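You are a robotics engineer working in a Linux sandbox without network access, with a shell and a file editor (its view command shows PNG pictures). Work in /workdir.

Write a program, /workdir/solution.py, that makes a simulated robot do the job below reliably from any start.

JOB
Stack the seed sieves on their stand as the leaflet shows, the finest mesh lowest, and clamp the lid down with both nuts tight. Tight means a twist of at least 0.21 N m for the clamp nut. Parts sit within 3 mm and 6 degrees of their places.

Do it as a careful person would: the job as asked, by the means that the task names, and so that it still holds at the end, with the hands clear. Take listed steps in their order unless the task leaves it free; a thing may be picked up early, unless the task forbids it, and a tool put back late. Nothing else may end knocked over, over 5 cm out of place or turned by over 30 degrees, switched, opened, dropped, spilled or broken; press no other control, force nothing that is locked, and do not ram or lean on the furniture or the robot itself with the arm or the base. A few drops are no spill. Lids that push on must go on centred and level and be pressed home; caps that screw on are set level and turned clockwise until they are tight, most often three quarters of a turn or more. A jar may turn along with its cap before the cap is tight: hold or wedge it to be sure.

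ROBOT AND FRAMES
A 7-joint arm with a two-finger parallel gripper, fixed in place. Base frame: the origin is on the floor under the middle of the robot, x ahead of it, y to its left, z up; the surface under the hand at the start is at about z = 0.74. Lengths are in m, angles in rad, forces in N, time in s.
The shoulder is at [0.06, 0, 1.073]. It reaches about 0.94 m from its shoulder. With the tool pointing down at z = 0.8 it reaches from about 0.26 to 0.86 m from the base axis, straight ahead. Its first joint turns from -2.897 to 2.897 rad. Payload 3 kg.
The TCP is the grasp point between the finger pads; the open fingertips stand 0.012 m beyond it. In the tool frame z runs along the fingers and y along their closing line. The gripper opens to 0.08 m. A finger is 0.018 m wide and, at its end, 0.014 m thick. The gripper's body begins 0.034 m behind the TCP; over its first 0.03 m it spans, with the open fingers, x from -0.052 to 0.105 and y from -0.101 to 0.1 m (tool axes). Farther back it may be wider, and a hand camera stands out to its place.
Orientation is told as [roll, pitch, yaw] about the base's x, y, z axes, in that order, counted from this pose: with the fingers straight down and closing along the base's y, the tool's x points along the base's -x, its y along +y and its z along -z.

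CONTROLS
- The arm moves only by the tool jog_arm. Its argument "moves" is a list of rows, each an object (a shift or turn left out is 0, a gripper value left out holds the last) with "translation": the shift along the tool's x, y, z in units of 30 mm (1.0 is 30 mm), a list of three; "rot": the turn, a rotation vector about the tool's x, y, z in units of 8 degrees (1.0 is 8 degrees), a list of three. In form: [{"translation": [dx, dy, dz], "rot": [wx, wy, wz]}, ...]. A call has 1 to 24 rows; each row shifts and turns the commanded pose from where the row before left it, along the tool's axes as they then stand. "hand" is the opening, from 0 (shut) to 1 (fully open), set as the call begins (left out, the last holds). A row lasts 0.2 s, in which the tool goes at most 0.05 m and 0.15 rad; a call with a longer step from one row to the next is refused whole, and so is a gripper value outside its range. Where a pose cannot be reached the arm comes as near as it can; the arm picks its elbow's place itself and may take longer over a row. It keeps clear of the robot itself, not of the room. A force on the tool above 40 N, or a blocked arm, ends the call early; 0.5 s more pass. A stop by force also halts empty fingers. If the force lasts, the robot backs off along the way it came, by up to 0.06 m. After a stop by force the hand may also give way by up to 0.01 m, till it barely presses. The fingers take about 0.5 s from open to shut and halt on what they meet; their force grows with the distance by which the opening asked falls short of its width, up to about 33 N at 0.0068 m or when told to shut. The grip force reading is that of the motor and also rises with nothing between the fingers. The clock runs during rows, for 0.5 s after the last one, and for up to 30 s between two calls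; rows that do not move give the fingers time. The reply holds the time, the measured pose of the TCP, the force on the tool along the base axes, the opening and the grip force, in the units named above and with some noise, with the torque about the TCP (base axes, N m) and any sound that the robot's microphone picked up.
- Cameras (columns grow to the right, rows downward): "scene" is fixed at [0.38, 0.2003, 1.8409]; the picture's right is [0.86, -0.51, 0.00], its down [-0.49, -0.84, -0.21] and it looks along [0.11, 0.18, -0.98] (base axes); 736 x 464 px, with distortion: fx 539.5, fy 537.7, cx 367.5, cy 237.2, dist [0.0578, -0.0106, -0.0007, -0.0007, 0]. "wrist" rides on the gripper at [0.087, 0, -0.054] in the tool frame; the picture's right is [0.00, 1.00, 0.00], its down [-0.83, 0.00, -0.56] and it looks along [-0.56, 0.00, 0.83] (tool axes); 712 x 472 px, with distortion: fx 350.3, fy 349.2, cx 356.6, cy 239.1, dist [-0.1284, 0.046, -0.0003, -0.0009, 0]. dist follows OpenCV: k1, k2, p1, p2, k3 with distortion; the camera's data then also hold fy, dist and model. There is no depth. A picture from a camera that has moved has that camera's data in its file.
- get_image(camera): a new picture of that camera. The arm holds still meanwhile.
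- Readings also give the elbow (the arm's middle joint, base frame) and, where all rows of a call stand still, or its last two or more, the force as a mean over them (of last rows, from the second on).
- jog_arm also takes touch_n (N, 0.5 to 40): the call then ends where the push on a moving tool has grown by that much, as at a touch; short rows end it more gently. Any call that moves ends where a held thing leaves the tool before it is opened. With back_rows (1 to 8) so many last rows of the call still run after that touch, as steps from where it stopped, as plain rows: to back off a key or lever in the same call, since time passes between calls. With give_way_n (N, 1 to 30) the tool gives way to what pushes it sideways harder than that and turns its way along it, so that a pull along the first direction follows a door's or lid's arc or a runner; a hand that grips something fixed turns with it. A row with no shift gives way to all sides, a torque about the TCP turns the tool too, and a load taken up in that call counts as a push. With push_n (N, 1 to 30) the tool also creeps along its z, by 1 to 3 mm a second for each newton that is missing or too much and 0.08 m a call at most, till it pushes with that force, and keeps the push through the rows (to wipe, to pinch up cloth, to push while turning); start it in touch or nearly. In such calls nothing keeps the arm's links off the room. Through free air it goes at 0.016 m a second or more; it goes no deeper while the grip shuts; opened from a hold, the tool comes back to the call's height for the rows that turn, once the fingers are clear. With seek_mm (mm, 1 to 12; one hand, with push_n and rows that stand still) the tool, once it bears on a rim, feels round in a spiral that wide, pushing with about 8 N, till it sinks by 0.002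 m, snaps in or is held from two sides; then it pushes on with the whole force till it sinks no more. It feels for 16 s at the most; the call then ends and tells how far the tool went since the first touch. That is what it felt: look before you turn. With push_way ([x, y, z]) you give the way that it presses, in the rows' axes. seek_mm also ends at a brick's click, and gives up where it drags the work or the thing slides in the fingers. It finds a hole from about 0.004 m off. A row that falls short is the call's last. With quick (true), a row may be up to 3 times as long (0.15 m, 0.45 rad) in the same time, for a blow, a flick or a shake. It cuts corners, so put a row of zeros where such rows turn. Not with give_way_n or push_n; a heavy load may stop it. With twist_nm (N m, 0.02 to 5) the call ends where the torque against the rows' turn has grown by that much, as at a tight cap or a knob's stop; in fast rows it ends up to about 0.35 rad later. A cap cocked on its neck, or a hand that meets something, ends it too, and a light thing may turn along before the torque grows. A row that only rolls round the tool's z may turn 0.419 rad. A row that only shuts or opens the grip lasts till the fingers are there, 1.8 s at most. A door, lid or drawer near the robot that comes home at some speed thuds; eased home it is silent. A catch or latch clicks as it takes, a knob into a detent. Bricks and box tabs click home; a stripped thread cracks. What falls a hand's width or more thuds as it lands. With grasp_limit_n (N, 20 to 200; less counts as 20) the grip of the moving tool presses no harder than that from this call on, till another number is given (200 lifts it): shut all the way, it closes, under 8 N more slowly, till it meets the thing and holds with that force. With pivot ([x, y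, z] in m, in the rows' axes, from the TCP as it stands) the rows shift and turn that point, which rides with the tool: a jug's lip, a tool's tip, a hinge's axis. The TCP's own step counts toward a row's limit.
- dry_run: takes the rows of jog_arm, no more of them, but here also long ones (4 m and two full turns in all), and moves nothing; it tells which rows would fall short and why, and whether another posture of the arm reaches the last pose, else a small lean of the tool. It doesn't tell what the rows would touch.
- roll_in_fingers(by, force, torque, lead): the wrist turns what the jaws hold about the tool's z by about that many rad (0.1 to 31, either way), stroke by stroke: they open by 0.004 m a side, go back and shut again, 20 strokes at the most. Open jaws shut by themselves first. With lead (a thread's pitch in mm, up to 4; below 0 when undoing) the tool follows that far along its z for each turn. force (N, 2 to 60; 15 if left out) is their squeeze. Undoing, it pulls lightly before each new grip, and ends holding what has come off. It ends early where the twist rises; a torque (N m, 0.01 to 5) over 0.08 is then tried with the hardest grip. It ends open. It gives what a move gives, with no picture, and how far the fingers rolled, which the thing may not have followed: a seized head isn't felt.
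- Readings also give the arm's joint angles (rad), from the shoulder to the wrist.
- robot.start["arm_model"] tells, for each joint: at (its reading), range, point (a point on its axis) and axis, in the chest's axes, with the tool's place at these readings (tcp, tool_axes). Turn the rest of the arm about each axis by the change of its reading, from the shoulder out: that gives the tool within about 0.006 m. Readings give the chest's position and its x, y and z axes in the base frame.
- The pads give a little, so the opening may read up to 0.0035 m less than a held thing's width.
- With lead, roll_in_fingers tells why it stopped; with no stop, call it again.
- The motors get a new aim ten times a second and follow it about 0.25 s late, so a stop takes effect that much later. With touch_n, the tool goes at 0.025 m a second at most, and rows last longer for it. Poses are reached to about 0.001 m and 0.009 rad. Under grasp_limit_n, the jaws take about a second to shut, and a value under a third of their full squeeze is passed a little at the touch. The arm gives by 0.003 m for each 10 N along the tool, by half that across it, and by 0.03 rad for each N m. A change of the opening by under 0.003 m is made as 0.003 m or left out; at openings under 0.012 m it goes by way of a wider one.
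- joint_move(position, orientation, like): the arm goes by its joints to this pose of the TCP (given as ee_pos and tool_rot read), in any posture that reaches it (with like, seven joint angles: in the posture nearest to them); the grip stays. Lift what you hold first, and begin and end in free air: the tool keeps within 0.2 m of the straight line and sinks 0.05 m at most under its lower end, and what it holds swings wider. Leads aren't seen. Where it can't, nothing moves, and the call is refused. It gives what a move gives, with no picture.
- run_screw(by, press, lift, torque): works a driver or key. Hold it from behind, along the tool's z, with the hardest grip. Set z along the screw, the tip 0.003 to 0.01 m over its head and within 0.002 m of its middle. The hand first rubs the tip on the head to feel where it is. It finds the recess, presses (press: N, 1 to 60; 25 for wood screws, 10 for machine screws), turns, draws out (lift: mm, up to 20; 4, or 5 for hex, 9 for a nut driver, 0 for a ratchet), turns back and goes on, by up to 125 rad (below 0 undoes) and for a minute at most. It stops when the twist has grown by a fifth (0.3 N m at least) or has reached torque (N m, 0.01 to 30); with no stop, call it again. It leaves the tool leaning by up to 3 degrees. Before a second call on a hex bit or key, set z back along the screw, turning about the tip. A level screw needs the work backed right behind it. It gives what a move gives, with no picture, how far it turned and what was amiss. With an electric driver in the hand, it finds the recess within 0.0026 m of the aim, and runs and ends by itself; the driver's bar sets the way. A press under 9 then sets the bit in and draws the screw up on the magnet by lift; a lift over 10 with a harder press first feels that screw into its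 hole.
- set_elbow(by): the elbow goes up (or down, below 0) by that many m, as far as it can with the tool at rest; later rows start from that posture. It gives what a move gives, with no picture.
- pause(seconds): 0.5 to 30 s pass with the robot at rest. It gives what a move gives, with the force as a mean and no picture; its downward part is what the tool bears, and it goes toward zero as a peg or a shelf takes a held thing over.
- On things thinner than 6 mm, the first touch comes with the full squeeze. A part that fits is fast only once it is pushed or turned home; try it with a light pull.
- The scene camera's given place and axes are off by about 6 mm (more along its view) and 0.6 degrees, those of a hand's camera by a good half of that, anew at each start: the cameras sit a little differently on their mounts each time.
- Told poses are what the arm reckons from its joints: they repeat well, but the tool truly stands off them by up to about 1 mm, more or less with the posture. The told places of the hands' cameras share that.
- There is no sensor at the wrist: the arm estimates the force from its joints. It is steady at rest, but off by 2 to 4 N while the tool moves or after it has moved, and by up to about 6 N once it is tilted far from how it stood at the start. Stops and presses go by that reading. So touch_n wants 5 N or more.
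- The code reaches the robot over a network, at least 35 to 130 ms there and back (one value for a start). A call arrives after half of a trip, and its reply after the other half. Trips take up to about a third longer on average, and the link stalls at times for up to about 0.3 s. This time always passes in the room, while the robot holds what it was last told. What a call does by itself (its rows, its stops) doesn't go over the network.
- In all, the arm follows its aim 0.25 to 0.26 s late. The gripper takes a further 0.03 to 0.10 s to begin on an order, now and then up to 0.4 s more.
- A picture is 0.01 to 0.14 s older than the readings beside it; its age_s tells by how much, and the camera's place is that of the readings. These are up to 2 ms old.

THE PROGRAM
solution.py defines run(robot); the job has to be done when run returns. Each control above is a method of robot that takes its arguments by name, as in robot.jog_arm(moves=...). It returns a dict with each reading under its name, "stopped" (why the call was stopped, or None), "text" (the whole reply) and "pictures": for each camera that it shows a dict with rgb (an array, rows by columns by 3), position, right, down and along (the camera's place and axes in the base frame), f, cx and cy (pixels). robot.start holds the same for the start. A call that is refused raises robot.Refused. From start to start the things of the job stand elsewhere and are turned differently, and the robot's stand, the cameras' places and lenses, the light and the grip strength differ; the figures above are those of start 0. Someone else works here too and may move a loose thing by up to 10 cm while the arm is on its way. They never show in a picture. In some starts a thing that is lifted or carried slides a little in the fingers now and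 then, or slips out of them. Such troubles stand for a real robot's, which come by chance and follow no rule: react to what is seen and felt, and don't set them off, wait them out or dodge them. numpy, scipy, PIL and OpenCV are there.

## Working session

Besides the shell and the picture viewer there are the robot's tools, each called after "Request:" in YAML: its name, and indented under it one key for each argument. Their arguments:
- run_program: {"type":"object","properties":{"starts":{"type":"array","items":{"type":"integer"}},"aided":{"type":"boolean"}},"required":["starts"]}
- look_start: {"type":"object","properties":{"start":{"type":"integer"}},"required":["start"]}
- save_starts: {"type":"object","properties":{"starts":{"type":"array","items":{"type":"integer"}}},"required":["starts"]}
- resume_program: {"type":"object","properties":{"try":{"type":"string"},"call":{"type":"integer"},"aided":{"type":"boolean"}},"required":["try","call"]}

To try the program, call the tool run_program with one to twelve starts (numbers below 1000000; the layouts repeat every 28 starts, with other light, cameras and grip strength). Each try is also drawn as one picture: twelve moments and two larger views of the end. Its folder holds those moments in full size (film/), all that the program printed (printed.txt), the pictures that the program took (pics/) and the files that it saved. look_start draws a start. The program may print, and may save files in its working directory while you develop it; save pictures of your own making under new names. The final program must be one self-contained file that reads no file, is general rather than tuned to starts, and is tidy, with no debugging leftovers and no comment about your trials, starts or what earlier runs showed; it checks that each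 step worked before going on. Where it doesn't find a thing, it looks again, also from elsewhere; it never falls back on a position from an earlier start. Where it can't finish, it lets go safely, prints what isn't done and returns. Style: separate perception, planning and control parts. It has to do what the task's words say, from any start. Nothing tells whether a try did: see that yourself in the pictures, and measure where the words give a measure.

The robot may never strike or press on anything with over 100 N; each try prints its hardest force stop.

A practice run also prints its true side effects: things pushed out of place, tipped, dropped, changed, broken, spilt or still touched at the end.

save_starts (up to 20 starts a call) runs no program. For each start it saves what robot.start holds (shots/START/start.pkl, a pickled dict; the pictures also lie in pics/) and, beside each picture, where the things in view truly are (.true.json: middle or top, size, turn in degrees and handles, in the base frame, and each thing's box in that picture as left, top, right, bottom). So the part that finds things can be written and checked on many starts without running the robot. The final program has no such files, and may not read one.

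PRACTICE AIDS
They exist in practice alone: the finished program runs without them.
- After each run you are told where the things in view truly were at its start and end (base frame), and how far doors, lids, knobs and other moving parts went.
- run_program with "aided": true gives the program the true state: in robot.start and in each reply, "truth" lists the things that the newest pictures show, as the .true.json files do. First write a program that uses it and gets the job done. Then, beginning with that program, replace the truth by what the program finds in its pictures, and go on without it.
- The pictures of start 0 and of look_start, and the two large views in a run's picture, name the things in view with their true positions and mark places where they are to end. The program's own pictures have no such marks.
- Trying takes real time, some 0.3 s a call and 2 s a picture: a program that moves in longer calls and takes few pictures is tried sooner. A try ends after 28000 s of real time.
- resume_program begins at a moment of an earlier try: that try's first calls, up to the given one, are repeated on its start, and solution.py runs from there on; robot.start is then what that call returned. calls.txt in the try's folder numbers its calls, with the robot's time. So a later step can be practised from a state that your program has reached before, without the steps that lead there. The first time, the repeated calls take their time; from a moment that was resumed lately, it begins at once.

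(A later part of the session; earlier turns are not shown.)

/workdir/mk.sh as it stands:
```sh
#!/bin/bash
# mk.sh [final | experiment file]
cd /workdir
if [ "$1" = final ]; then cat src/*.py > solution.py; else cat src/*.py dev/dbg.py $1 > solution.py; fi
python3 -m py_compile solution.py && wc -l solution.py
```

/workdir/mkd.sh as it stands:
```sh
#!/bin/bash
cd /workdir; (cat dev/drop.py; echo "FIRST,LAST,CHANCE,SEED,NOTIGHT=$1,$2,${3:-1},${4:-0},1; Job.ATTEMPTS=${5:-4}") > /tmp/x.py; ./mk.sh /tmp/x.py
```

```bash
cd /workdir; ./mk.sh final; cat dev/dbg.py dev/drop.py dev/rl.py dev/lib.py dev/ed.py
```

```text
1552 solution.py


# ---- development wrapper ----
import time as _time, pickle as _pk, traceback as _tb, sys as _sys
np.set_printoptions(suppress=True, linewidth=200)
_mm = lambda x: np.round(np.asarray(x) * 1e3, 1)
_N = {'stand': 'sieve stand', 'lid': 'sieve lid', 'washer': 'steel washer', 'nut': 'clamp nut', 'parts tray': 'clamp parts tray', 'leaflet': 'sieve leaflet'}
_S = dict(n=0, truth=[], t=0, fits=[], views={}, calls=[])
class _Spy:
    def __init__(s, r): s._r = r; s.start = r.start; s.Refused = r.Refused; _S['truth'] = r.start.get('truth') or []
    def __getattr__(s, name):
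        f = getattr(s._r, name)
        def call(**k):
            _S['n'] += 1
            d = f(**k)
            if name == 'get_image': _S['truth'] = d.get('truth') or []
            _S['t'] = d.get('time', _S['t'])
            _S['calls'].append((_S['n'], name, {a: (len(b) if a == 'moves' else b) for a, b in k.items()}, {a: b for a, b in d.items() if a not in ('pictures', 'arm_model')}))
            extra = [l for l in d['text'].split('\n') if l.split(':')[0] not in ('time', 'ee_pos', 'tool_rot', 'ft_force', 'torque', 'width', 'grasp_force', 'joint angles', 'elbow', 'chest position', 'chest axes', 'mean force', 'stops so far', "joints allow a turn about the tool's z of")]
            extra = ' | '.join(extra).replace("the force on the tool changed by as much as was asked; the commanded pose now lies on the row's line, as far along as the tool got", 'touch')
            if name != 'get_image' and (extra.strip() and not (k.get('touch_n') == 6 and extra.endswith(': touch')) or name not in ('jog_arm', 'joint_move') or k.get('hand') == 0): _p(name, _mm(d.get('ee_pos', 0)), 'w', _mm(d.get('width', 0)), 'F', d.get('ft_force'), extra)
            return d
        return call
_L = []
def _p(*a): _L.append(' '.join(map(str, (f"[{_S['n']} {_S['t']:.0f}s]", *a))))
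_print = print
def print(*a): _p('PRINT', *a); _print(f"[{_S['n']}]", *a)
def _true(body):
    T = _S['truth']; T = T['things'] if isinstance(T, dict) else T
    T = [x for x in T if x['name'] == _N.get(body.kind.name, body.kind.name)]
    if not T: return ''
    c = body.pose.out(UP * (0.106 if body.kind.name == 'stand' else body.kind.height / 2))
    x = min(T, key=lambda x: length(c - x['centre']))
    return f"ERR {_mm(c - x['centre'])} tilt {np.degrees(body.pose.tilt):.0f}|{x['tilt']}"
_vi = View.__init__
def _view_init(s, picture, camera, opening):
    _vi(s, picture, camera, opening); s.n = _S['n']
    _S['views'][s.n] = dict(pic={**{k: v for k, v in picture.items() if k != 'rgb'}, 'png': cv2.imencode('.png', np.asarray(picture['rgb'], np.uint8))[1].tobytes()}, opening=opening, truth=_S['truth']); _S['cam'] = camera
View.__init__ = _view_init
def _ser(b): return (b.kind.name, len(b.kind.solids), b.pose.p.tolist(), b.pose.R.tolist(), b.match)
_fit = fit
def fit(body, views, spread, screens=(), frame=None, tries=1500):
    r = _fit(body, views, spread, screens, frame, tries)
    f = _sys._getframe(1)
    while f.f_code.co_name.startswith('<'): f = f.f_back
    who = f.f_code.co_name
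    if who not in ('detect', 'settle_on_pads'):
        _S['fits'].append(dict(n=_S['n'], who=who, start=_ser(body), end=_ser(r), views=[v.n for v in views], screens=[_ser(b) for b in screens], spread=list(spread)))
        R = frame.R if frame else np.eye(3)
        if who not in ('find_stand', 'find_surroundings') or r.match > .2:
            _p(f"  f{len(_S['fits'])-1} {who} {body.kind.name} m{r.match:.2f} d{_mm((r.pose.p - body.pose.p) @ R)} r{_mm(turn_vector(r.pose.R @ body.pose.R.T) @ R).round()}", _true(r))
    return r
def _trace(cls, name, show=lambda s, r, *a: ''):
    f = getattr(cls, name, None)
    if f is None: return
    def g(s, *a, **k):
        if cls is Job: _p(name.upper(), *[getattr(x, 'name', None) or (str(x) if isinstance(x, Step) else '') for x in a])
        try: r = f(s, *a, **k)
        except Trouble as e:
            if not getattr(e, 'told', 0): _p('TROUBLE', e); e.told = 1
            raise
        t = show(s, r, *a)
        if t: _p(' ', name, t)
        return r
    g.__name__ = name; setattr(cls, name, g)
for _n in ('survey', 'rescan', 'comb', 'fetch', 'install', 'tighten', 'put_back', 'inspect', 'retire'): _trace(Job, _n)
_trace(Scene, 'find_parts', lambda s, r, *a: '; '.join(f'{b.kind.name[:4]} {b.match:.2f} {_mm(b.pose.p).round()}' for b in s.loose))
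_trace(Scene, 'shows_in_place', lambda s, r, *a: str(r))
_trace(Arm, 'wrench', lambda s, r, *a: f"{r:.2f} " + ' '.join(f"{c[3]['width']*1e3:.1f}/{c[3]['torque'][2]}" for c in _S['calls'][-18:] if c[3].get('width', 1) < .03))
_mi = match_in
def match_in(*a):
    r = _mi(*a); _p('    match_in', round(float(r), 2)); return r
_fe = Arm.feel
def _feel(s, goal, *a, **k):
    e = s.pose.p - s.aim.p; r = _fe(s, goal, *a, **k); _p('  feel: before', _mm(e), 'end-goal', _mm(s.pose.p - goal.p), _mm(turn_vector(s.pose.R @ goal.R.T)).round(), 'j3', s.joints[2], r); return r
Arm.feel = _feel
_cg = choose_grasp
def choose_grasp(*a, **k):
    r = _cg(*a, **k); _p('  grasp', r and (stance(r[0]).round(3), 'z', float(_mm(r[1].inverse().p[2])))); return r
_run = run
def run(robot):
    t = _time.process_time()
    try: globals().get('experiment', _run)(_Spy(robot))
    except Exception: print(_tb.format_exc()[-900:])
    _p('END cpu', round(_time.process_time() - t), 'pics', len(_S['views']))
    c = _S.pop('cam', None) or Camera(); _S['mount'] = (c.mount.p.tolist(), c.mount.R.tolist()); _S['gains'] = c.gains.tolist()
    _S['text'] = '\n'.join(_L); open('log.txt', 'w').write(_S['text'] + '\n')
    _pk.dump(_S, open('log.pkl', 'wb'))
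def _inject(robot, job, chance):
    rng = np.random.default_rng(int(abs(sum(robot.start['joint angles'])) * 1e6 + robot.start['pictures']['wrist']['f'] * 1e3) + SEED)
    jog = robot.__getattr__('jog_arm'); st = dict(step=None, left=None)
    def jog_arm(moves, **k):
        if job.held and job.to_do[0][1] is not st['step']:
            st['step'] = job.to_do[0][1]; st['left'] = int(rng.integers(6, 52)) if rng.random() < chance else None
        if job.held and st['left'] is not None and 'hand' not in k:
            if st['left'] < len(moves):
                n, st['left'] = st['left'], None
                if n:
                    r = jog(moves=moves[:n], **k)
                    if r['stopped']: return r
                jog(moves=moves[n:n + 2], hand=(job.arm.width + .004) / .08)
                r = dict(jog(moves=[{}] * 4, hand=0))
                _print('DROP', st['step'], _S['n'], _mm(job.scene.stand.pose.into(r['ee_pos'])).round())
                r['stopped'] = 'left the tool; measured'
                return r
            st['left'] -= len(moves)
        return jog(moves=moves, **k)
    robot.jog_arm = jog_arm
def experiment(robot):
    job = Job(robot); job.to_do = job.to_do[FIRST:LAST]
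    if NOTIGHT: job.to_do = [x for x in job.to_do if x[0] == job.place]
    if FIRST:
        lk = job.loose_kinds; job.loose_kinds = lambda: lk() + [s.kind for s in STEPS[:FIRST]]
    _inject(robot, job, CHANCE); job.run()
from lib import *
KINDS={k.name:k for k in (STAND,*SIEVES,LID,BAR,WASHER,NUT,LEAFLET,SIEVE_TRAY,PARTS_TRAY)}
class Log:
    def __init__(s,n):
        import os
        f=f'/workdir/data/{n}.pkl'
        if not os.path.exists(f): os.system(f"cp /workdir/runs/{n.replace('_','_start')}/log.pkl {f}")
        s.d=pickle.load(open(f,'rb')); s.cam=Camera(); s.cam.mount=Pose(*s.d['mount']); s.cam.gains=np.float32(s.d['gains']); s.fits=s.d['fits']; s.calls=s.d['calls']; s.c={}
    def view(s,n):
        if n not in s.c:
            v=s.d['views'][n]; p=dict(v['pic']); p['rgb']=cv2.imdecode(np.frombuffer(p['png'],np.uint8),1); s.c[n]=View(p,s.cam,v['opening']); s.c[n].rgb=p['rgb']; s.c[n].truth=v['truth']; s.c[n].n=n
        return s.c[n]
    def body(s,b):
        B=Body(KINDS.get(b[0]),Pose(b[2],b[3]),b[4])
        if b[0]=='stack':
            sc=Scene(); sc.stand=B
            for st in STEPS:
                if not sc.stack or len(sc.stack.solids)<b[1]: sc.mount(st.kind,st.x,st.z)
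            B.kind=sc.stack
        return B
    def show(s,ids,cols=3,size=480,gain=1.4):
        T=[]
        for i in ids:
            f=s.fits[i]; T.append(tile(s.view(f['views'][-1]),[s.body(f['end'])],[s.body(b) for b in f['screens']],size=size,label=f"f{i} {f['who']} {f['end'][0]} {f['end'][4]:.2f}",gain=gain))
        sheet(T,cols)
    def pics(s,ns,cols=2,k=1):
        T=[cv2.resize(s.view(n).rgb[...,::-1],None,fx=k,fy=k,interpolation=cv2.INTER_AREA) for n in ns]
        for t,n in zip(T,ns): cv2.putText(t,str(n),(3,14),0,.5,(0,255,255),1)
        sheet(T,cols)
    def truth(s,n):
        T=s.d['views'][n]['truth']; T=T['things'] if isinstance(T,dict) else T
        return [true_body(x) for x in T if x['name'] in NAMES]
    def scene(s,n):
        sc=Scene(); tr={}
        for f in s.fits:
            if f['n']>n: break
            b=s.body(f['end'])
            if b.kind is STAND and b.match>.25: sc.stand=b
            if b.kind is LEAFLET: sc.leaflet=b
            if b.kind in(SIEVE_TRAY,PARTS_TRAY): tr[b.kind]=b
            for x in f['screens']:
                if x[0]=='stack': sc.stack=s.body(x).kind
        sc.trays=list(tr.values()); return sc
    def between(s,a,b): return [s.view(n) for n in s.d['views'] if a<=n<=b]
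import glob,sys,pickle,time
exec(compile(''.join(open(f).read() for f in sorted(glob.glob('/workdir/src/*.py'))),'/workdir/all.py','exec'))
open('/workdir/all.py','w').write(''.join(open(f).read() for f in sorted(glob.glob('/workdir/src/*.py'))))
from load import *
np.set_printoptions(suppress=True,linewidth=200)
def tile(view,bodies,screens=(),size=400,label='',gain=1.,box=None):
    P=[]
    for b in bodies:
        e=visible_edges(b,view,[s for s in screens if s is not b]); P.append(view.project(b.pose.out(e[:,:3])))
    A=np.vstack(P) if box is None else np.array(box,float)
    if len(A)<2: A=np.array([[0,0],[792,520.]])
    lo=A.min(0)-8;hi=A.max(0)+8;k=size/(hi-lo).max(); lo=(lo+hi)/2-size/2/k
    im=cv2.warpAffine(view.image[...,::-1],np.array([[k,0,-lo[0]*k],[0,k,-lo[1]*k]]),(size,size),flags=cv2.INTER_CUBIC)
    im=(255*(im.clip(0,255)/255)**(1/gain)).astype('u1').copy()
    for p,c in zip(P,[(0,255,0),(0,0,255),(255,255,0),(255,0,255)]*9):
        for u in (p-lo)*k:
            if 0<=u[0]<size-1 and 0<=u[1]<size-1: im[int(u[1]):int(u[1])+2,int(u[0]):int(u[0])+2]=c
    cv2.putText(im,label,(3,12),0,.42,(0,255,255),1); return im
def sheet(T,cols=4,out='/workdir/v/m.png'):
    T=list(T)
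    while len(T)%cols: T.append(T[0]*0)
    cv2.imwrite(out,np.vstack([np.hstack(T[i:i+cols]) for i in range(0,len(T),cols)]))
def mm(x): return np.round(np.asarray(x)*1e3,1)
NAMES={'sieve stand':STAND,'sieve lid':LID,'clamp bar':BAR,'steel washer':WASHER,'clamp nut':NUT,'clamp parts tray':PARTS_TRAY,'sieve tray':SIEVE_TRAY,'sieve leaflet':LEAFLET,**{k.name:k for k in SIEVES}}
def true_body(x):
    k=NAMES[x['name']]; b=Body(k,upright([*x['centre'][:2],x['foot_top_z'][0] if not x['tilt'] else x['centre'][2]-k.height/2],np.radians(x['yaw']))); b.tilt=x['tilt']; return b
def survey(d):
    cam=Camera(); cam.mount=Pose(*pickle.load(open('/workdir/dev/mounts.pkl','rb'))[d])
    return [View(p,cam,.08) for p in pics(d)],[true_body(x) for x in truths(d)]
def dims(make,p,cases,free=None,rs=(4,3,2,1.5),dof=(0,1,2)):
    """cases: list of (pose, views, screens)"""
    free=free or list(p); p=dict(p); n=len(free); k=len(dof)
    x=np.r_[[p[f] for f in free],np.zeros(k*len(cases))]
    x0=x.copy()
    def bodies(x):
        kind=make({**p,**dict(zip(free,x))}); o=[]
        for i,c in enumerate(cases):
            d=np.zeros(6); d[list(dof)]=x[n+k*i:n+k*i+k]; o.append(Body(kind,Pose(c[0].p+d[:3],turn(d[3:])@c[0].R))); o[-1].ci=i
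        return o
    EY={}
    def alle(b,v): return np.vstack([np.vstack([s.outline(s.bottom),s.outline(s.top)]+[circle(*h,z) for h in s.holes for z in s.hole_ends]) for s in b.kind.solids])
    global circle,line
    oc,ol=circle,line
    def circle(centre,radius,z):
        a=np.linspace(0,2*np.pi,60,endpoint=False);c,s=np.cos(a),np.sin(a); return np.column_stack([centre[0]+radius*c,centre[1]+radius*s,0*a+z,-s,c,0*a])
    line=lambda a,b,n: ol(a,b,16)
    for r in rs:
        F=[]
        for i,(b,c) in enumerate(zip(bodies(x),cases)):
            for v in c[1]:
                e=alle(b,v); m=v.sees(b.pose.out(e[:,:3]),[b,*v.hand,*c[2]])
                if m.sum()<12: continue
                px,nn=posed_edges(v,e[m],b.pose.p,b.pose.R); F.append((i,v,m,nn,*v.nearest_edges(px,nn,r)))
        def res(x):
            B=bodies(x); return np.concatenate([((v.project(B[i].pose.out(alle(B[i],v)[m,:3]))-px)*nn).sum(1)*w for i,v,m,nn,px,w in F]+[(x-x0)*300])
        s=least_squares(res,x,loss='cauchy',f_scale=r/4,x_scale=1e-3,max_nfev=15); x=s.x
    circle,line=oc,ol
    print({f:float(round(v*1e3,2)) for f,v in zip(free,x)},'poses',np.round(x[n:].reshape(-1,k)*1e3,2).tolist(),'res',np.median(abs(s.fun)).round(2))
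    return bodies(x)
import os
if os.path.exists('/workdir/v/m.png'): os.remove('/workdir/v/m.png')
def plot(t,panels,w=1200,h=170):
    T=[]
    for name,Y in panels:
        Y=np.array(Y,float).reshape(len(t),-1); im=np.full((h,w,3),255,'u1'); lo,hi=Y.min(),Y.max()+1e-9
        y=lambda v:(h-6-(v-lo)/(hi-lo)*(h-12)); x=(t-t[0])/(t[-1]-t[0])*(w-1)
        if lo<0<hi: cv2.line(im,(0,int(y(0))),(w,int(y(0))),(190,)*3)
        for c,col in zip(Y.T,[(0,0,220),(0,150,0),(220,0,0)]): cv2.polylines(im,[np.int32(np.c_[x,y(c)])],False,col)
        cv2.putText(im,f'{name} {lo:.3f}..{hi:.3f}',(3,12),0,.45,(0,0,0)); im[-1]=0; T.append(im)
    sheet(T,1)
class F:
    def __init__(s,n): s.n='/workdir/src/'+n; s.s=open(s.n).read()
    def rep(s,a,b):
        assert s.s.count(a)==1,(s.s.count(a),a); s.s=s.s.replace(a,b); s.save(); return s
    def cut(s,a,b,new):
        assert s.s.count(a)==1,(s.s.count(a),a); i=s.s.index(a); j=s.s.index(b,i+1) if b else len(s.s); s.s=s.s[:i]+new+s.s[j:]; s.save(); return s
    def save(s): open(s.n,'w').write(s.s)
```

Request:
run_program:
  starts: [40,42,44,47]

```text
start 40: the program ran to its end; ended at 1089 s after 497 calls; force stops 0; side effects: none; picture: runs/022_start40/film.png
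truly, at the start (base frame, m): sieve stand middle [0.544, 0.07, 0.846], turned -84.0 degrees; catch pan middle [0.656, 0.241, 0.76], turned -89.0 degrees; blue sieve middle [0.542, 0.449, 0.76], turned -89.0 degrees; green sieve middle [0.654, 0.346, 0.76], turned -89.0 degrees; yellow sieve middle [0.546, 0.239, 0.76], turned -89.0 degrees; orange sieve middle [0.652, 0.451, 0.76], turned -89.0 degrees; red sieve middle [0.544, 0.344, 0.76], turned -89.0 degrees; sieve lid middle [0.666, -0.142, 0.758], turned -61.0 degrees; clamp bar middle [0.536, -0.256, 0.758], turned -89.0 degrees; steel washer middle [0.616, -0.265, 0.754], turned -89.0 degrees; steel washer middle [0.617, -0.325, 0.754], turned -89.0 degrees; clamp nut middle [0.718, -0.256, 0.752], turned 163.0 degrees; clamp nut middle [0.743, -0.344, 0.749], turned -95.0 degrees; clamp parts tray middle [0.61, -0.205, 0.746], turned -89.0 degrees
truly, at the end (base frame, m): sieve stand middle [0.543, 0.07, 0.846], turned -84.0 degrees; catch pan middle [0.543, 0.07, 0.771], turned 32.0 degrees; blue sieve middle [0.543, 0.07, 0.795], turned -135.0 degrees; green sieve middle [0.544, 0.07, 0.819], turned -126.0 degrees; yellow sieve middle [0.544, 0.07, 0.843], turned -7.0 degrees; orange sieve middle [0.544, 0.07, 0.867], turned -132.0 degrees; red sieve middle [0.544, 0.07, 0.891], turned -130.0 degrees; sieve lid middle [0.544, 0.071, 0.913], turned -3.0 degrees; clamp bar middle [0.543, 0.07, 0.932], turned -84.0 degrees; steel washer middle [0.55, 0.005, 0.938], turned -60.0 degrees; steel washer middle [0.536, 0.136, 0.938], turned -72.0 degrees; clamp nut middle [0.537, 0.136, 0.947], turned 167.0 degrees; clamp nut middle [0.55, 0.004, 0.947], turned -106.0 degrees
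Attempt 1 to place the yellow sieve: the fingers did not shut on the yellow sieve.
Attempt 1 to place the right washer: the washer is no longer where it was.
The left nut bears a twist of more than 0.27 N m.
The right nut bears a twist of more than 0.27 N m.
The left nut bears a twist of more than 0.27 N m.
The sieves are stacked and the lid is clamped down with both nuts tight.

start 42: the program ran to its end; ended at 1016 s after 465 calls; force stops 0; side effects: none; picture: runs/022_start42/film.png
truly, at the start (base frame, m): sieve stand middle [0.401, 0.471, 0.846], turned -33.0 degrees; catch pan middle [0.343, 0.669, 0.76], turned -40.0 degrees; blue sieve middle [0.125, 0.557, 0.755], turned -161.0 degrees; green sieve middle [0.262, 0.736, 0.76], turned -40.0 degrees; yellow sieve middle [0.272, 0.584, 0.76], turned -40.0 degrees; orange sieve middle [0.165, 0.809, 0.76], turned 85.0 degrees; red sieve middle [0.192, 0.651, 0.76], turned -40.0 degrees; sieve lid middle [0.54, 0.372, 0.758], turned -103.0 degrees; clamp bar middle [0.649, 0.248, 0.758], turned -38.0 degrees; steel washer middle [0.706, 0.306, 0.754], turned -38.0 degrees; steel washer middle [0.753, 0.269, 0.754], turned -38.0 degrees; clamp nut middle [0.811, 0.333, 0.752], turned 143.0 degrees; clamp nut middle [0.722, 0.416, 0.752], turned -135.0 degrees
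truly, at the end (base frame, m): sieve stand middle [0.401, 0.471, 0.846], turned -33.0 degrees; catch pan middle [0.401, 0.472, 0.771], turned 10.0 degrees; blue sieve middle [0.401, 0.471, 0.795], turned 162.0 degrees; green sieve middle [0.401, 0.471, 0.819], turned -70.0 degrees; yellow sieve middle [0.401, 0.471, 0.843], turned -14.0 degrees; orange sieve middle [0.401, 0.471, 0.867], turned 49.0 degrees; red sieve middle [0.401, 0.471, 0.891], turned -74.0 degrees; sieve lid middle [0.401, 0.472, 0.913], turned -172.0 degrees; clamp bar middle [0.402, 0.471, 0.932], turned -33.0 degrees; steel washer middle [0.456, 0.435, 0.938], turned -10.0 degrees; steel washer middle [0.345, 0.508, 0.938], turned -13.0 degrees; clamp nut middle [0.456, 0.435, 0.947], turned 146.0 degrees; clamp nut middle [0.346, 0.507, 0.947], turned -160.0 degrees
The left nut bears a twist of more than 0.33 N m.
The right nut bears a twist of more than 0.32 N m.
The left nut bears a twist of more than 0.33 N m.
The sieves are stacked and the lid is clamped down with both nuts tight.

start 44: the program ran to its end; ended at 1013 s after 479 calls; force stops 0; side effects: none; picture: runs/022_start44/film.png
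truly, at the start (base frame, m): sieve stand middle [0.304, 0.522, 0.846], turned -31.0 degrees; catch pan middle [0.229, 0.716, 0.76], turned 66.0 degrees; blue sieve middle [0.008, 0.738, 0.76], turned -31.0 degrees; green sieve middle [0.154, 0.779, 0.76], turned -31.0 degrees; yellow sieve middle [0.188, 0.631, 0.76], turned -31.0 degrees; orange sieve middle [0.064, 0.833, 0.76], turned -31.0 degrees; red sieve middle [0.098, 0.685, 0.76], turned -31.0 degrees; sieve lid middle [0.539, 0.494, 0.758], turned -106.0 degrees; clamp bar middle [0.598, 0.365, 0.758], turned -31.0 degrees; steel washer middle [0.647, 0.428, 0.754], turned -31.0 degrees; steel washer middle [0.699, 0.398, 0.754], turned -31.0 degrees; clamp nut middle [0.651, 0.539, 0.752], turned 123.0 degrees; clamp nut middle [0.721, 0.535, 0.747], turned 152.0 degrees
truly, at the end (base frame, m): sieve stand middle [0.304, 0.521, 0.846], turned -30.0 degrees; catch pan middle [0.304, 0.522, 0.771], turned 127.0 degrees; blue sieve middle [0.304, 0.522, 0.795], turned -76.0 degrees; green sieve middle [0.304, 0.522, 0.819], turned -67.0 degrees; yellow sieve middle [0.304, 0.521, 0.843], turned 10.0 degrees; orange sieve middle [0.304, 0.521, 0.867], turned -63.0 degrees; red sieve middle [0.304, 0.522, 0.891], turned -71.0 degrees; sieve lid middle [0.304, 0.522, 0.913], turned -143.0 degrees; clamp bar middle [0.303, 0.522, 0.932], turned -30.0 degrees; steel washer middle [0.361, 0.488, 0.938], turned -8.0 degrees; steel washer middle [0.246, 0.554, 0.938], turned -8.0 degrees; clamp nut middle [0.247, 0.554, 0.947], turned 100.0 degrees; clamp nut middle [0.361, 0.488, 0.947], turned -46.0 degrees
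The left nut bears a twist of more than 0.33 N m.
The right nut bears a twist of more than 0.28 N m.
The left nut bears a twist of more than 0.33 N m.
The sieves are stacked and the lid is clamped down with both nuts tight.

start 47: the program ran to its end; ended at 980 s after 454 calls; force stops 0; side effects: none; picture: runs/022_start47/film.png
truly, at the start (base frame, m): sieve stand middle [0.558, 0.005, 0.846], turned -93.0 degrees; catch pan middle [0.651, 0.184, 0.76], turned -90.0 degrees; blue sieve middle [0.542, 0.394, 0.76], turned -90.0 degrees; green sieve middle [0.651, 0.289, 0.76], turned -90.0 degrees; yellow sieve middle [0.541, 0.184, 0.76], turned -90.0 degrees; orange sieve middle [0.655, 0.414, 0.76], turned -94.0 degrees; red sieve middle [0.541, 0.289, 0.76], turned -90.0 degrees; sieve lid middle [0.643, -0.165, 0.758], turned 140.0 degrees; clamp bar middle [0.547, -0.318, 0.758], turned -89.0 degrees; steel washer middle [0.627, -0.327, 0.754], turned -89.0 degrees; steel washer middle [0.628, -0.387, 0.754], turned -89.0 degrees; clamp nut middle [0.756, -0.362, 0.747], turned 118.0 degrees; clamp nut middle [0.685, -0.271, 0.752], turned -151.0 degrees; sieve tray middle [0.596, 0.289, 0.744], turned -90.0 degrees
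truly, at the end (base frame, m): sieve stand middle [0.557, 0.004, 0.846], turned -93.0 degrees; catch pan middle [0.558, 0.005, 0.771], turned -51.0 degrees; blue sieve middle [0.557, 0.004, 0.795], turned -143.0 degrees; green sieve middle [0.558, 0.005, 0.819], turned -130.0 degrees; yellow sieve middle [0.558, 0.005, 0.843], turned -85.0 degrees; orange sieve middle [0.558, 0.004, 0.867], turned -141.0 degrees; red sieve middle [0.558, 0.004, 0.891], turned -134.0 degrees; sieve lid middle [0.558, 0.005, 0.913], turned -168.0 degrees; clamp bar middle [0.558, 0.005, 0.932], turned -93.0 degrees; steel washer middle [0.554, -0.061, 0.938], turned -83.0 degrees; steel washer middle [0.561, 0.071, 0.938], turned -87.0 degrees; clamp nut middle [0.554, -0.061, 0.947], turned 84.0 degrees; clamp nut middle [0.561, 0.07, 0.947], turned -158.0 degrees; sieve tray middle [0.596, 0.289, 0.744], turned -90.0 degrees
The left nut bears a twist of more than 0.31 N m.
The right nut bears a twist of more than 0.30 N m.
The left nut bears a twist of more than 0.29 N m.
The sieves are stacked and the lid is clamped down with both nuts tight.
```

View /workdir/runs/022_start40/film.png

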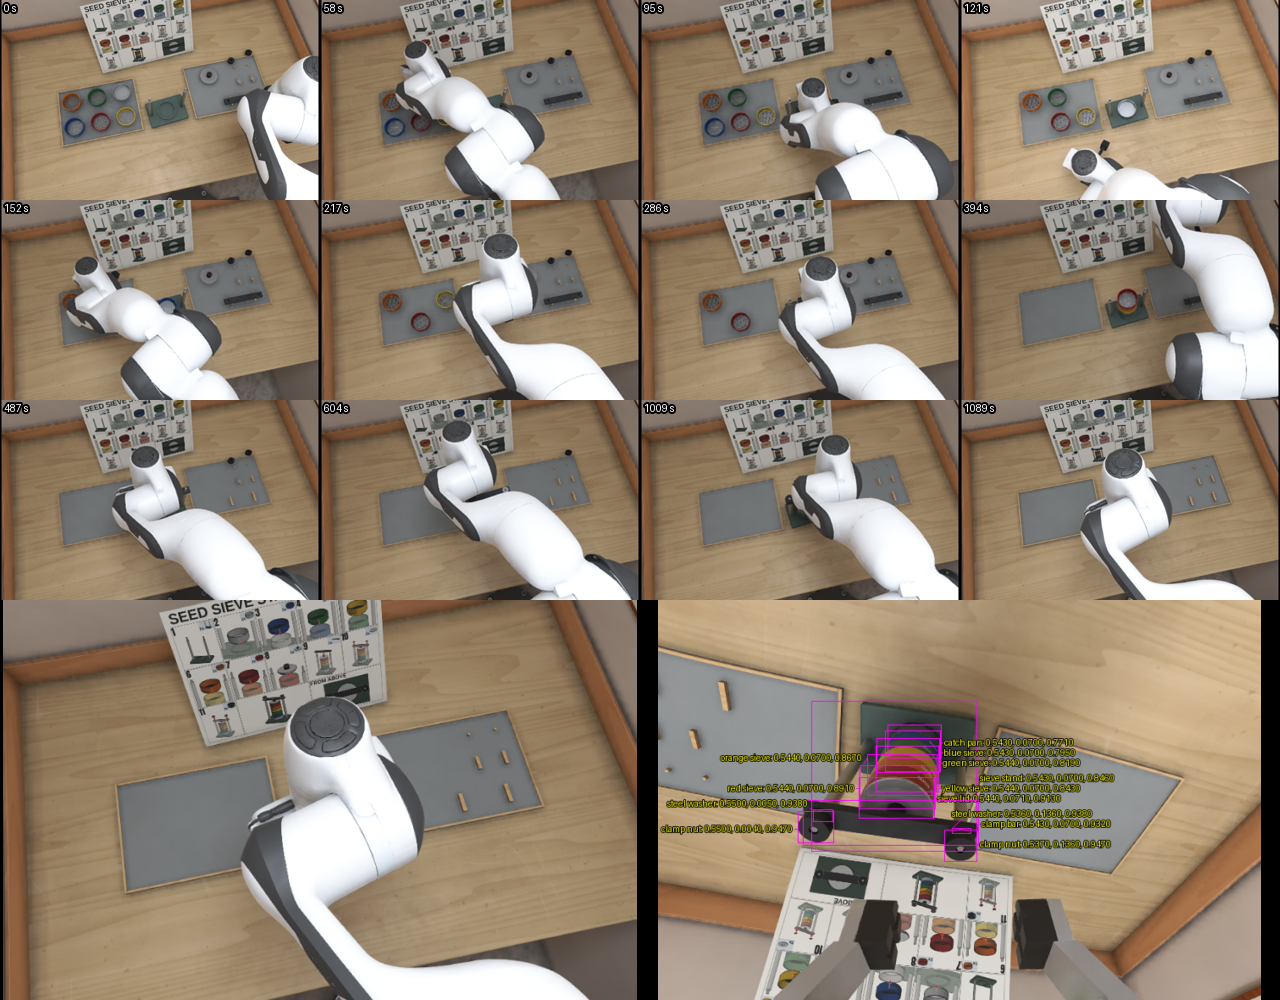

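```bash
cd /workdir; cp solution.py data/sol_022.py; cp -r src data/src_022; ls runs/022_start40 runs/022_start40/film; ls runs/022_start40/pics | wc -l; cat runs/022_start40/printed.txt; grep -n "" runs/022_start40/calls.txt | sed -n 90,130p | cut -c1-220
```

```text
runs/022_start40:
calls.txt
film
film.png
pics
printed.txt
solution.py

runs/022_start40/film:
00_0s.png
01_58s.png
02_95s.png
03_121s.png
04_152s.png
05_217s.png
06_286s.png
07_394s.png
08_487s.png
09_604s.png
10_1009s.png
11_1089s.png
198
Attempt 1 to place the yellow sieve: the fingers did not shut on the yellow sieve.
Attempt 1 to place the right washer: the washer is no longer where it was.
The left nut bears a twist of more than 0.27 N m.
The right nut bears a twist of more than 0.27 N m.
The left nut bears a twist of more than 0.27 N m.
The sieves are stacked and the lid is clamped down with both nuts tight.
90:90 174.5 s jog_arm
91:91 174.6 s get_image
92:92 176.3 s jog_arm
93:93 178.6 s jog_arm
94:94 180.1 s jog_arm
95:95 181.9 s jog_arm
96:96 182.0 s get_image
97:97 184.5 s jog_arm
98:98 186.7 s jog_arm
99:99 187.9 s joint_move
100:100 189.3 s jog_arm
101:101 190.9 s jog_arm
102:102 191.0 s get_image
103:103 192.5 s jog_arm
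104:104 192.6 s get_image
105:105 194.9 s jog_arm
106:106 195.7 s jog_arm
107:107 197.9 s jog_arm
108:108 199.2 s jog_arm
109:109 200.8 s jog_arm
110:110 201.8 s jog_arm
111:111 203.4 s jog_arm
112:112 205.2 s jog_arm
113:113 207.2 s jog_arm
114:114 209.0 s jog_arm
115:115 212.6 s jog_arm
116:116 213.9 s joint_move
117:117 214.0 s get_image
118:118 217.1 s jog_arm
119:119 217.2 s get_image
120:120 220.8 s jog_arm
121:121 221.9 s joint_move
122:122 222.0 s get_image
123:123 240.9 s jog_arm
124:124 241.9 s joint_move
125:125 243.5 s jog_arm
126:126 243.6 s get_image
127:127 245.3 s jog_arm
128:128 245.4 s get_image
129:129 247.6 s jog_arm
130:130 248.4 s jog_arm
```

```bash
cd /workdir; ls runs/022_start40/pics | grep png | sed -n 18,34p | tr '\n' ' '; grep -c get_image runs/022_start40/calls.txt; grep get_image runs/022_start40/calls.txt | grep -n "" | sed -n 18,32p | tr '\n' ';'
```

```text
083_wrist.png 090_wrist.png 092_wrist.png 100_wrist.png 106_wrist.png 111_wrist.png 116_wrist.png 123_wrist.png 125_wrist.png 140_wrist.png 143_wrist.png 146_wrist.png 151_wrist.png 153_wrist.png 161_wrist.png 168_wrist.png 172_wrist.png 97
18:75 150.5 s get_image;19:82 160.5 s get_image;20:87 170.7 s get_image;21:91 174.6 s get_image;22:96 182.0 s get_image;23:102 191.0 s get_image;24:104 192.6 s get_image;25:117 214.0 s get_image;26:119 217.2 s get_image;27:122 222.0 s get_image;28:126 243.6 s get_image;29:128 245.4 s get_image;30:135 255.6 s get_image;31:141 270.2 s get_image;32:145 276.7 s get_image;
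```

```bash
cd /workdir; python3 -c "
import cv2,numpy as np
T=[cv2.resize(cv2.imread(f'runs/022_start40/pics/{n:03d}_wrist.png'),None,fx=.75,fy=.75) for n in (123,125,151,153)]
cv2.imwrite('v/m.png',np.vstack([np.hstack(T[:2]),np.hstack(T[2:])]))"
```

```text
(no output)
```

View /workdir/v/m.png

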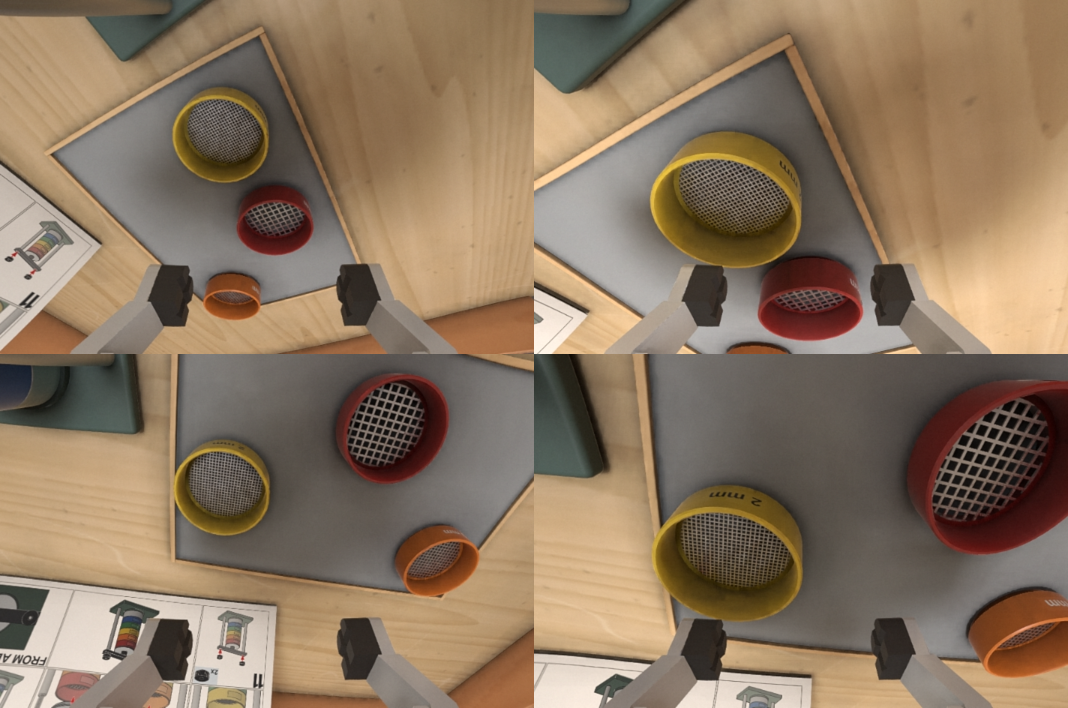

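```bash
cd /workdir; for r in 37 38 39; do echo == $r; cat runs/021_start$r/printed.txt | cut -c1-150; done; grep -n -A14 "^\[23[5-9] " runs/021_start38/log.txt | cut -c1-200 | head -40
```

```text
== 37
DROP the catch pan 28 [-53. -12. 320.]
[28] Attempt 1 to place the catch pan: the arm was stopped on its way (left the tool; measured).
DROP the blue sieve 90 [  -3. -171.  120.]
[90] Attempt 1 to place the blue sieve: the arm was stopped on its way (left the tool; measured).
[109] Attempt 2 to place the blue sieve: the blue sieve is no longer where it was.
DROP the green sieve 179 [-185.   -4.  222.]
[179] Attempt 1 to place the green sieve: the arm was stopped on its way (left the tool; measured).
[268] Attempt 2 to place the green sieve: no green sieve is to be seen.
[359] Attempt 3 to place the green sieve: no green sieve is to be seen.
[448] Attempt 4 to place the green sieve: no green sieve is to be seen.
[448] Stopping, as all attempts to place the green sieve have failed.  Not done: place the green sieve, place the yellow sieve, place the orange sieve
== 38
DROP the catch pan 29 [  -1. -126.  151.]
[29] Attempt 1 to place the catch pan: the arm was stopped on its way (left the tool; measured).
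[85] Attempt 1 to place the blue sieve: the arm was stopped on its way (stopped in row 17: the held thing left the tool; the commanded pose is now the
DROP the blue sieve 114 [   0. -126.   82.]
[114] Attempt 2 to place the blue sieve: the arm was stopped on its way (left the tool; measured).
DROP the green sieve 174 [  11. -210.  120.]
[174] Attempt 1 to place the green sieve: the arm was stopped on its way (left the tool; measured).
DROP the yellow sieve 240 [ -1. -36. 116.]
DROP the orange sieve 263 [-223. -180.  169.]
[263] Attempt 1 to place the orange sieve: the arm was stopped on its way (left the tool; measured).
[293] Attempt 2 to place the orange sieve: the orange sieve is no longer where it was.
[313] Attempt 3 to place the orange sieve: the orange sieve is no longer where it was.
[344] Attempt 4 to place the orange sieve: the orange sieve is no longer where it was.
[344] Stopping, as all attempts to place the orange sieve have failed.  Not done: place the orange sieve, place the red sieve, place the lid.
== 39
DROP the catch pan 28 [-94.  17. 320.]
[28] Attempt 1 to place the catch pan: the arm was stopped on its way (left the tool; measured).
[48] Attempt 2 to place the catch pan: the catch pan is no longer where it was.
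[67] Attempt 3 to place the catch pan: the catch pan is no longer where it was.
[86] Attempt 4 to place the catch pan: the catch pan is no longer where it was.
[86] Stopping, as all attempts to place the catch pan have failed.  Not done: place the catch pan, place the blue sieve, place the green sieve, place 
172:[236 442s]   f82 in_hand yellow sieve m0.51 d[0. 0. 0.] r[0. 0. 0.] ERR [-0.7  0.7 -0. ] tilt 0|0
173:[236 442s]   f83 in_hand yellow sieve m0.53 d[-0.   0.1 -0.1] r[-0. -2.  0.] ERR [-0.8  0.7  0.1] tilt 0|0
174:[236 442s]   f84 refit_stand stand m0.53 d[ 0.2  0.2 -0.2] r[ 2. -4. -1.] ERR [-0.4  0.6  0.3] tilt 0|0
175-[240 447s] jog_arm [518.  373.9 856. ] w 3.0 F [1.6, 0.2, 0.7] 
176-[240 447s]   feel: before [-0.4 -0.  -0. ] end-goal [-0.5  0.2  7.4] [-2.  2.  3.] j3 -0.003 True
177-[241 447s]   f85 in_hand yellow sieve m0.50 d[ 0.   0.  -3.4] r[0. 0. 0.] ERR [-0.   0.8  0.4] tilt 0|0
178-[241 447s]   f86 in_hand yellow sieve m0.54 d[ 0.3 -0.2  0. ] r[7. 7. 0.] ERR [0.1 0.6 0.4] tilt 0|0
179-[244 451s]   f87 shows_in_place yellow sieve m0.51 d[-0.4  0.2 -0.1] r[-8.  2. -0.] ERR [-0.6  1.   0.1] tilt 1|0
180-[244 451s]   shows_in_place True
181-[244 451s] FETCH orange sieve
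182-[244 451s]   grasp (array([ 1.137,  0.783,  0.766,  1.754,  0.027, -0.019]), 'z', 24.0)
183-[251 462s]   f88 track_part orange sieve m0.61 d[-0.6 -0.3  1.7] r[-31. -26.   0.] ERR [-0.4  0.1 -0.2] tilt 1|0
184-[251 462s]     match_in 0.61
185-[251 462s]   grasp (array([ 1.147,  0.782,  0.769,  1.571, -0.009, -0.002]), 'z', 24.0)
186-[253 464s]   f89 track_part orange sieve m0.58 d[-0.1 -0.3  0.3] r[-4.  4.  0.] ERR [-0.4 -0.1  0.1] tilt 0|0
187-[253 464s]     match_in 0.56
188-[253 464s]   grasp (array([ 1.147,  0.782,  0.769,  1.571, -0.008,  0.003]), 'z', 24.0)
```

```bash
cd /workdir; ./mkd.sh 8 15 1 0 3
```

```text
1667 solution.py
```

Request:
run_program:
  starts: [35,37,38,39]
  aided: true

```text
start 35: the program ran to its end; ended at 225 s after 107 calls; force stops 0; side effects: none; picture: runs/023_start35/film.png
truly, at the start (base frame, m): sieve stand middle [0.547, 0.142, 0.846], turned -81.0 degrees; catch pan middle [0.591, 0.329, 0.76], turned -77.0 degrees; blue sieve middle [0.438, 0.51, 0.76], turned -77.0 degrees; green sieve middle [0.568, 0.432, 0.76], turned -77.0 degrees; yellow sieve middle [0.484, 0.305, 0.76], turned -77.0 degrees; orange sieve middle [0.535, 0.55, 0.76], turned 5.0 degrees; red sieve middle [0.262, 0.433, 0.755], turned -105.0 degrees; sieve lid middle [0.577, -0.008, 0.758], turned 30.0 degrees; clamp bar middle [0.59, -0.177, 0.758], turned -76.0 degrees; steel washer middle [0.67, -0.167, 0.754], turned -76.0 degrees; steel washer middle [0.685, -0.225, 0.754], turned -76.0 degrees; clamp nut middle [0.693, 0.003, 0.752], turned -55.0 degrees; clamp nut middle [0.804, -0.162, 0.747], turned 144.0 degrees
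truly, at the end (base frame, m): sieve stand middle [0.547, 0.142, 0.846], turned -81.0 degrees; catch pan middle [0.591, 0.329, 0.76], turned -77.0 degrees; blue sieve middle [0.438, 0.51, 0.76], turned -77.0 degrees; green sieve middle [0.568, 0.432, 0.76], turned -77.0 degrees; yellow sieve middle [0.484, 0.305, 0.76], turned -77.0 degrees; orange sieve middle [0.535, 0.55, 0.76], turned 5.0 degrees; red sieve middle [0.262, 0.433, 0.755], turned -105.0 degrees; sieve lid middle [0.577, -0.008, 0.758], turned 30.0 degrees; clamp bar middle [0.59, -0.177, 0.758], turned -76.0 degrees; steel washer middle [0.538, 0.208, 0.93], turned -92.0 degrees; steel washer middle [0.537, 0.207, 0.928], turned -67.0 degrees; clamp nut middle [0.693, 0.003, 0.752], turned -55.0 degrees; clamp nut middle [0.804, -0.162, 0.747], turned 144.0 degrees; clamp parts tray middle [0.651, -0.11, 0.746], turned -76.0 degrees
DROP the left washer 36 [-66.   1. 222.]
[37] Attempt 1 to place the left washer: the washer has left the fingers.
[82] Attempt 2 to place the left washer: the left washer does not sit in its place.
[103] Attempt 3 to place the left washer: the washer lies where the hand cannot take it.
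[103] Stopping, as all attempts to place the left washer have failed.  Not done: place the left washer, place the right washer, place the left nut, place the right nut.

start 37: the program ran to its end; ended at 159 s after 60 calls; force stops 0; side effects: none; picture: runs/023_start37/film.png
truly, at the start (base frame, m): sieve stand middle [0.409, 0.386, 0.846], turned -40.0 degrees; catch pan middle [0.398, 0.6, 0.76], turned -50.0 degrees; blue sieve middle [0.179, 0.69, 0.76], turned -50.0 degrees; green sieve middle [0.331, 0.68, 0.76], turned -50.0 degrees; yellow sieve middle [0.314, 0.529, 0.76], turned -50.0 degrees; orange sieve middle [0.263, 0.761, 0.76], turned -50.0 degrees; red sieve middle [0.226, 0.595, 0.76], turned 119.0 degrees; sieve lid middle [0.645, 0.308, 0.758], turned -45.0 degrees; clamp bar middle [0.662, 0.128, 0.758], turned -45.0 degrees; steel washer middle [0.726, 0.177, 0.754], turned -45.0 degrees; steel washer middle [0.768, 0.134, 0.754], turned -45.0 degrees; clamp nut middle [0.85, 0.197, 0.752], turned -95.0 degrees; clamp nut middle [0.717, 0.276, 0.752], turned 92.0 degrees
truly, at the end (base frame, m): sieve stand middle [0.409, 0.386, 0.846], turned -40.0 degrees; catch pan middle [0.398, 0.6, 0.76], turned -50.0 degrees; blue sieve middle [0.179, 0.69, 0.76], turned -50.0 degrees; green sieve middle [0.331, 0.68, 0.76], turned -50.0 degrees; yellow sieve middle [0.314, 0.529, 0.76], turned -50.0 degrees; orange sieve middle [0.263, 0.761, 0.76], turned -50.0 degrees; red sieve middle [0.226, 0.595, 0.76], turned 119.0 degrees; sieve lid middle [0.645, 0.308, 0.758], turned -45.0 degrees; clamp bar middle [0.662, 0.128, 0.758], turned -45.0 degrees; steel washer middle [0.726, 0.177, 0.754], turned -45.0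 degrees; steel washer middle [0.578, 0.37, 0.741], turned -34.0 degrees; clamp nut middle [0.85, 0.197, 0.752], turned -95.0 degrees; clamp nut middle [0.717, 0.276, 0.752], turned 92.0 degrees
DROP the left washer 29 [112.  95. 253.]
[29] Attempt 1 to place the left washer: the arm was stopped on its way (left the tool; measured).
[42] Attempt 2 to place the left washer: the washer lies where the hand cannot take it.
[56] Attempt 3 to place the left washer: the washer lies where the hand cannot take it.
[56] Stopping, as all attempts to place the left washer have failed.  Not done: place the left washer, place the right washer, place the left nut, place the right nut.

start 38: the program ran to its end; ended at 157 s after 60 calls; force stops 0; side effects: none; picture: runs/023_start38/film.png
truly, at the start (base frame, m): sieve stand middle [0.551, 0.389, 0.846], turned -62.0 degrees; catch pan middle [0.513, 0.57, 0.76], turned -57.0 degrees; blue sieve middle [0.211, 0.524, 0.755], turned -175.0 degrees; green sieve middle [0.455, 0.658, 0.76], turned -57.0 degrees; yellow sieve middle [0.421, 0.51, 0.76], turned -57.0 degrees; orange sieve middle [0.397, 0.746, 0.76], turned -57.0 degrees; red sieve middle [0.363, 0.597, 0.76], turned -57.0 degrees; sieve lid middle [0.719, 0.216, 0.758], turned 46.0 degrees; clamp bar middle [0.685, 0.078, 0.758], turned -52.0 degrees; steel washer middle [0.754, 0.12, 0.754], turned -52.0 degrees; steel washer middle [0.791, 0.073, 0.754], turned -52.0 degrees; clamp nut middle [0.855, 0.193, 0.75], turned 116.0 degrees; clamp nut middle [0.846, 0.116, 0.752], turned 38.0 degrees; sieve tray middle [0.409, 0.628, 0.744], turned -57.0 degrees
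truly, at the end (base frame, m): 
DROP the left washer 27 [-66.  51. 250.]
[27] Attempt 1 to place the left washer: the arm was stopped on its way (left the tool; measured).
[42] Attempt 2 to place the left washer: the washer lies where the hand cannot take it.
[56] Attempt 3 to place the left washer: the washer lies where the hand cannot take it.
[56] Stopping, as all attempts to place the left washer have failed.  Not done: place the left washer, place the right washer, place the left nut, place the right nut.

start 39: the program ran to its end; ended at 151 s after 59 calls; force stops 0; side effects: none; picture: runs/023_start39/film.png
truly, at the start (base frame, m): sieve stand middle [0.568, 0.161, 0.846], turned -84.0 degrees; catch pan middle [0.661, 0.343, 0.76], turned -90.0 degrees; blue sieve middle [0.355, 0.469, 0.755], turned 59.0 degrees; green sieve middle [0.662, 0.448, 0.76], turned -90.0 degrees; yellow sieve middle [0.526, 0.352, 0.76], turned 178.0 degrees; orange sieve middle [0.663, 0.553, 0.76], turned -90.0 degrees; red sieve middle [0.552, 0.449, 0.76], turned -90.0 degrees; sieve lid middle [0.663, -0.032, 0.758], turned 135.0 degrees; clamp bar middle [0.529, -0.158, 0.758], turned -91.0 degrees; steel washer middle [0.609, -0.169, 0.754], turned -91.0 degrees; steel washer middle [0.609, -0.229, 0.754], turned -91.0 degrees; clamp nut middle [0.739, -0.169, 0.747], turned -79.0 degrees; clamp nut middle [0.713, -0.289, 0.747], turned 10.0 degrees; clamp parts tray middle [0.605, -0.109, 0.746], turned -91.0 degrees
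truly, at the end (base frame, m): sieve stand middle [0.568, 0.161, 0.846], turned -84.0 degrees; catch pan middle [0.661, 0.343, 0.76], turned -90.0 degrees; blue sieve middle [0.355, 0.469, 0.755], turned 59.0 degrees; green sieve middle [0.662, 0.448, 0.76], turned -90.0 degrees; yellow sieve middle [0.526, 0.352, 0.76], turned 178.0 degrees; orange sieve middle [0.663, 0.553, 0.76], turned -90.0 degrees; red sieve middle [0.552, 0.449, 0.76], turned -90.0 degrees; sieve lid middle [0.663, -0.032, 0.758], turned 135.0 degrees; clamp bar middle [0.529, -0.158, 0.758], turned -91.0 degrees; steel washer middle [0.609, -0.169, 0.754], turned -91.0 degrees; steel washer middle [0.714, 0.072, 0.741], turned 10.0 degrees; clamp nut middle [0.739, -0.169, 0.747], turned -79.0 degrees; clamp nut middle [0.713, -0.289, 0.747], turned 10.0 degrees
DROP the left washer 28 [-28.  60. 253.]
[28] Attempt 1 to place the left washer: the arm was stopped on its way (left the tool; measured).
[42] Attempt 2 to place the left washer: the washer lies where the hand cannot take it.
[55] Attempt 3 to place the left washer: the washer lies where the hand cannot take it.
[55] Stopping, as all attempts to place the left washer have failed.  Not done: place the left washer, place the right washer, place the left nut, place the right nut.
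```

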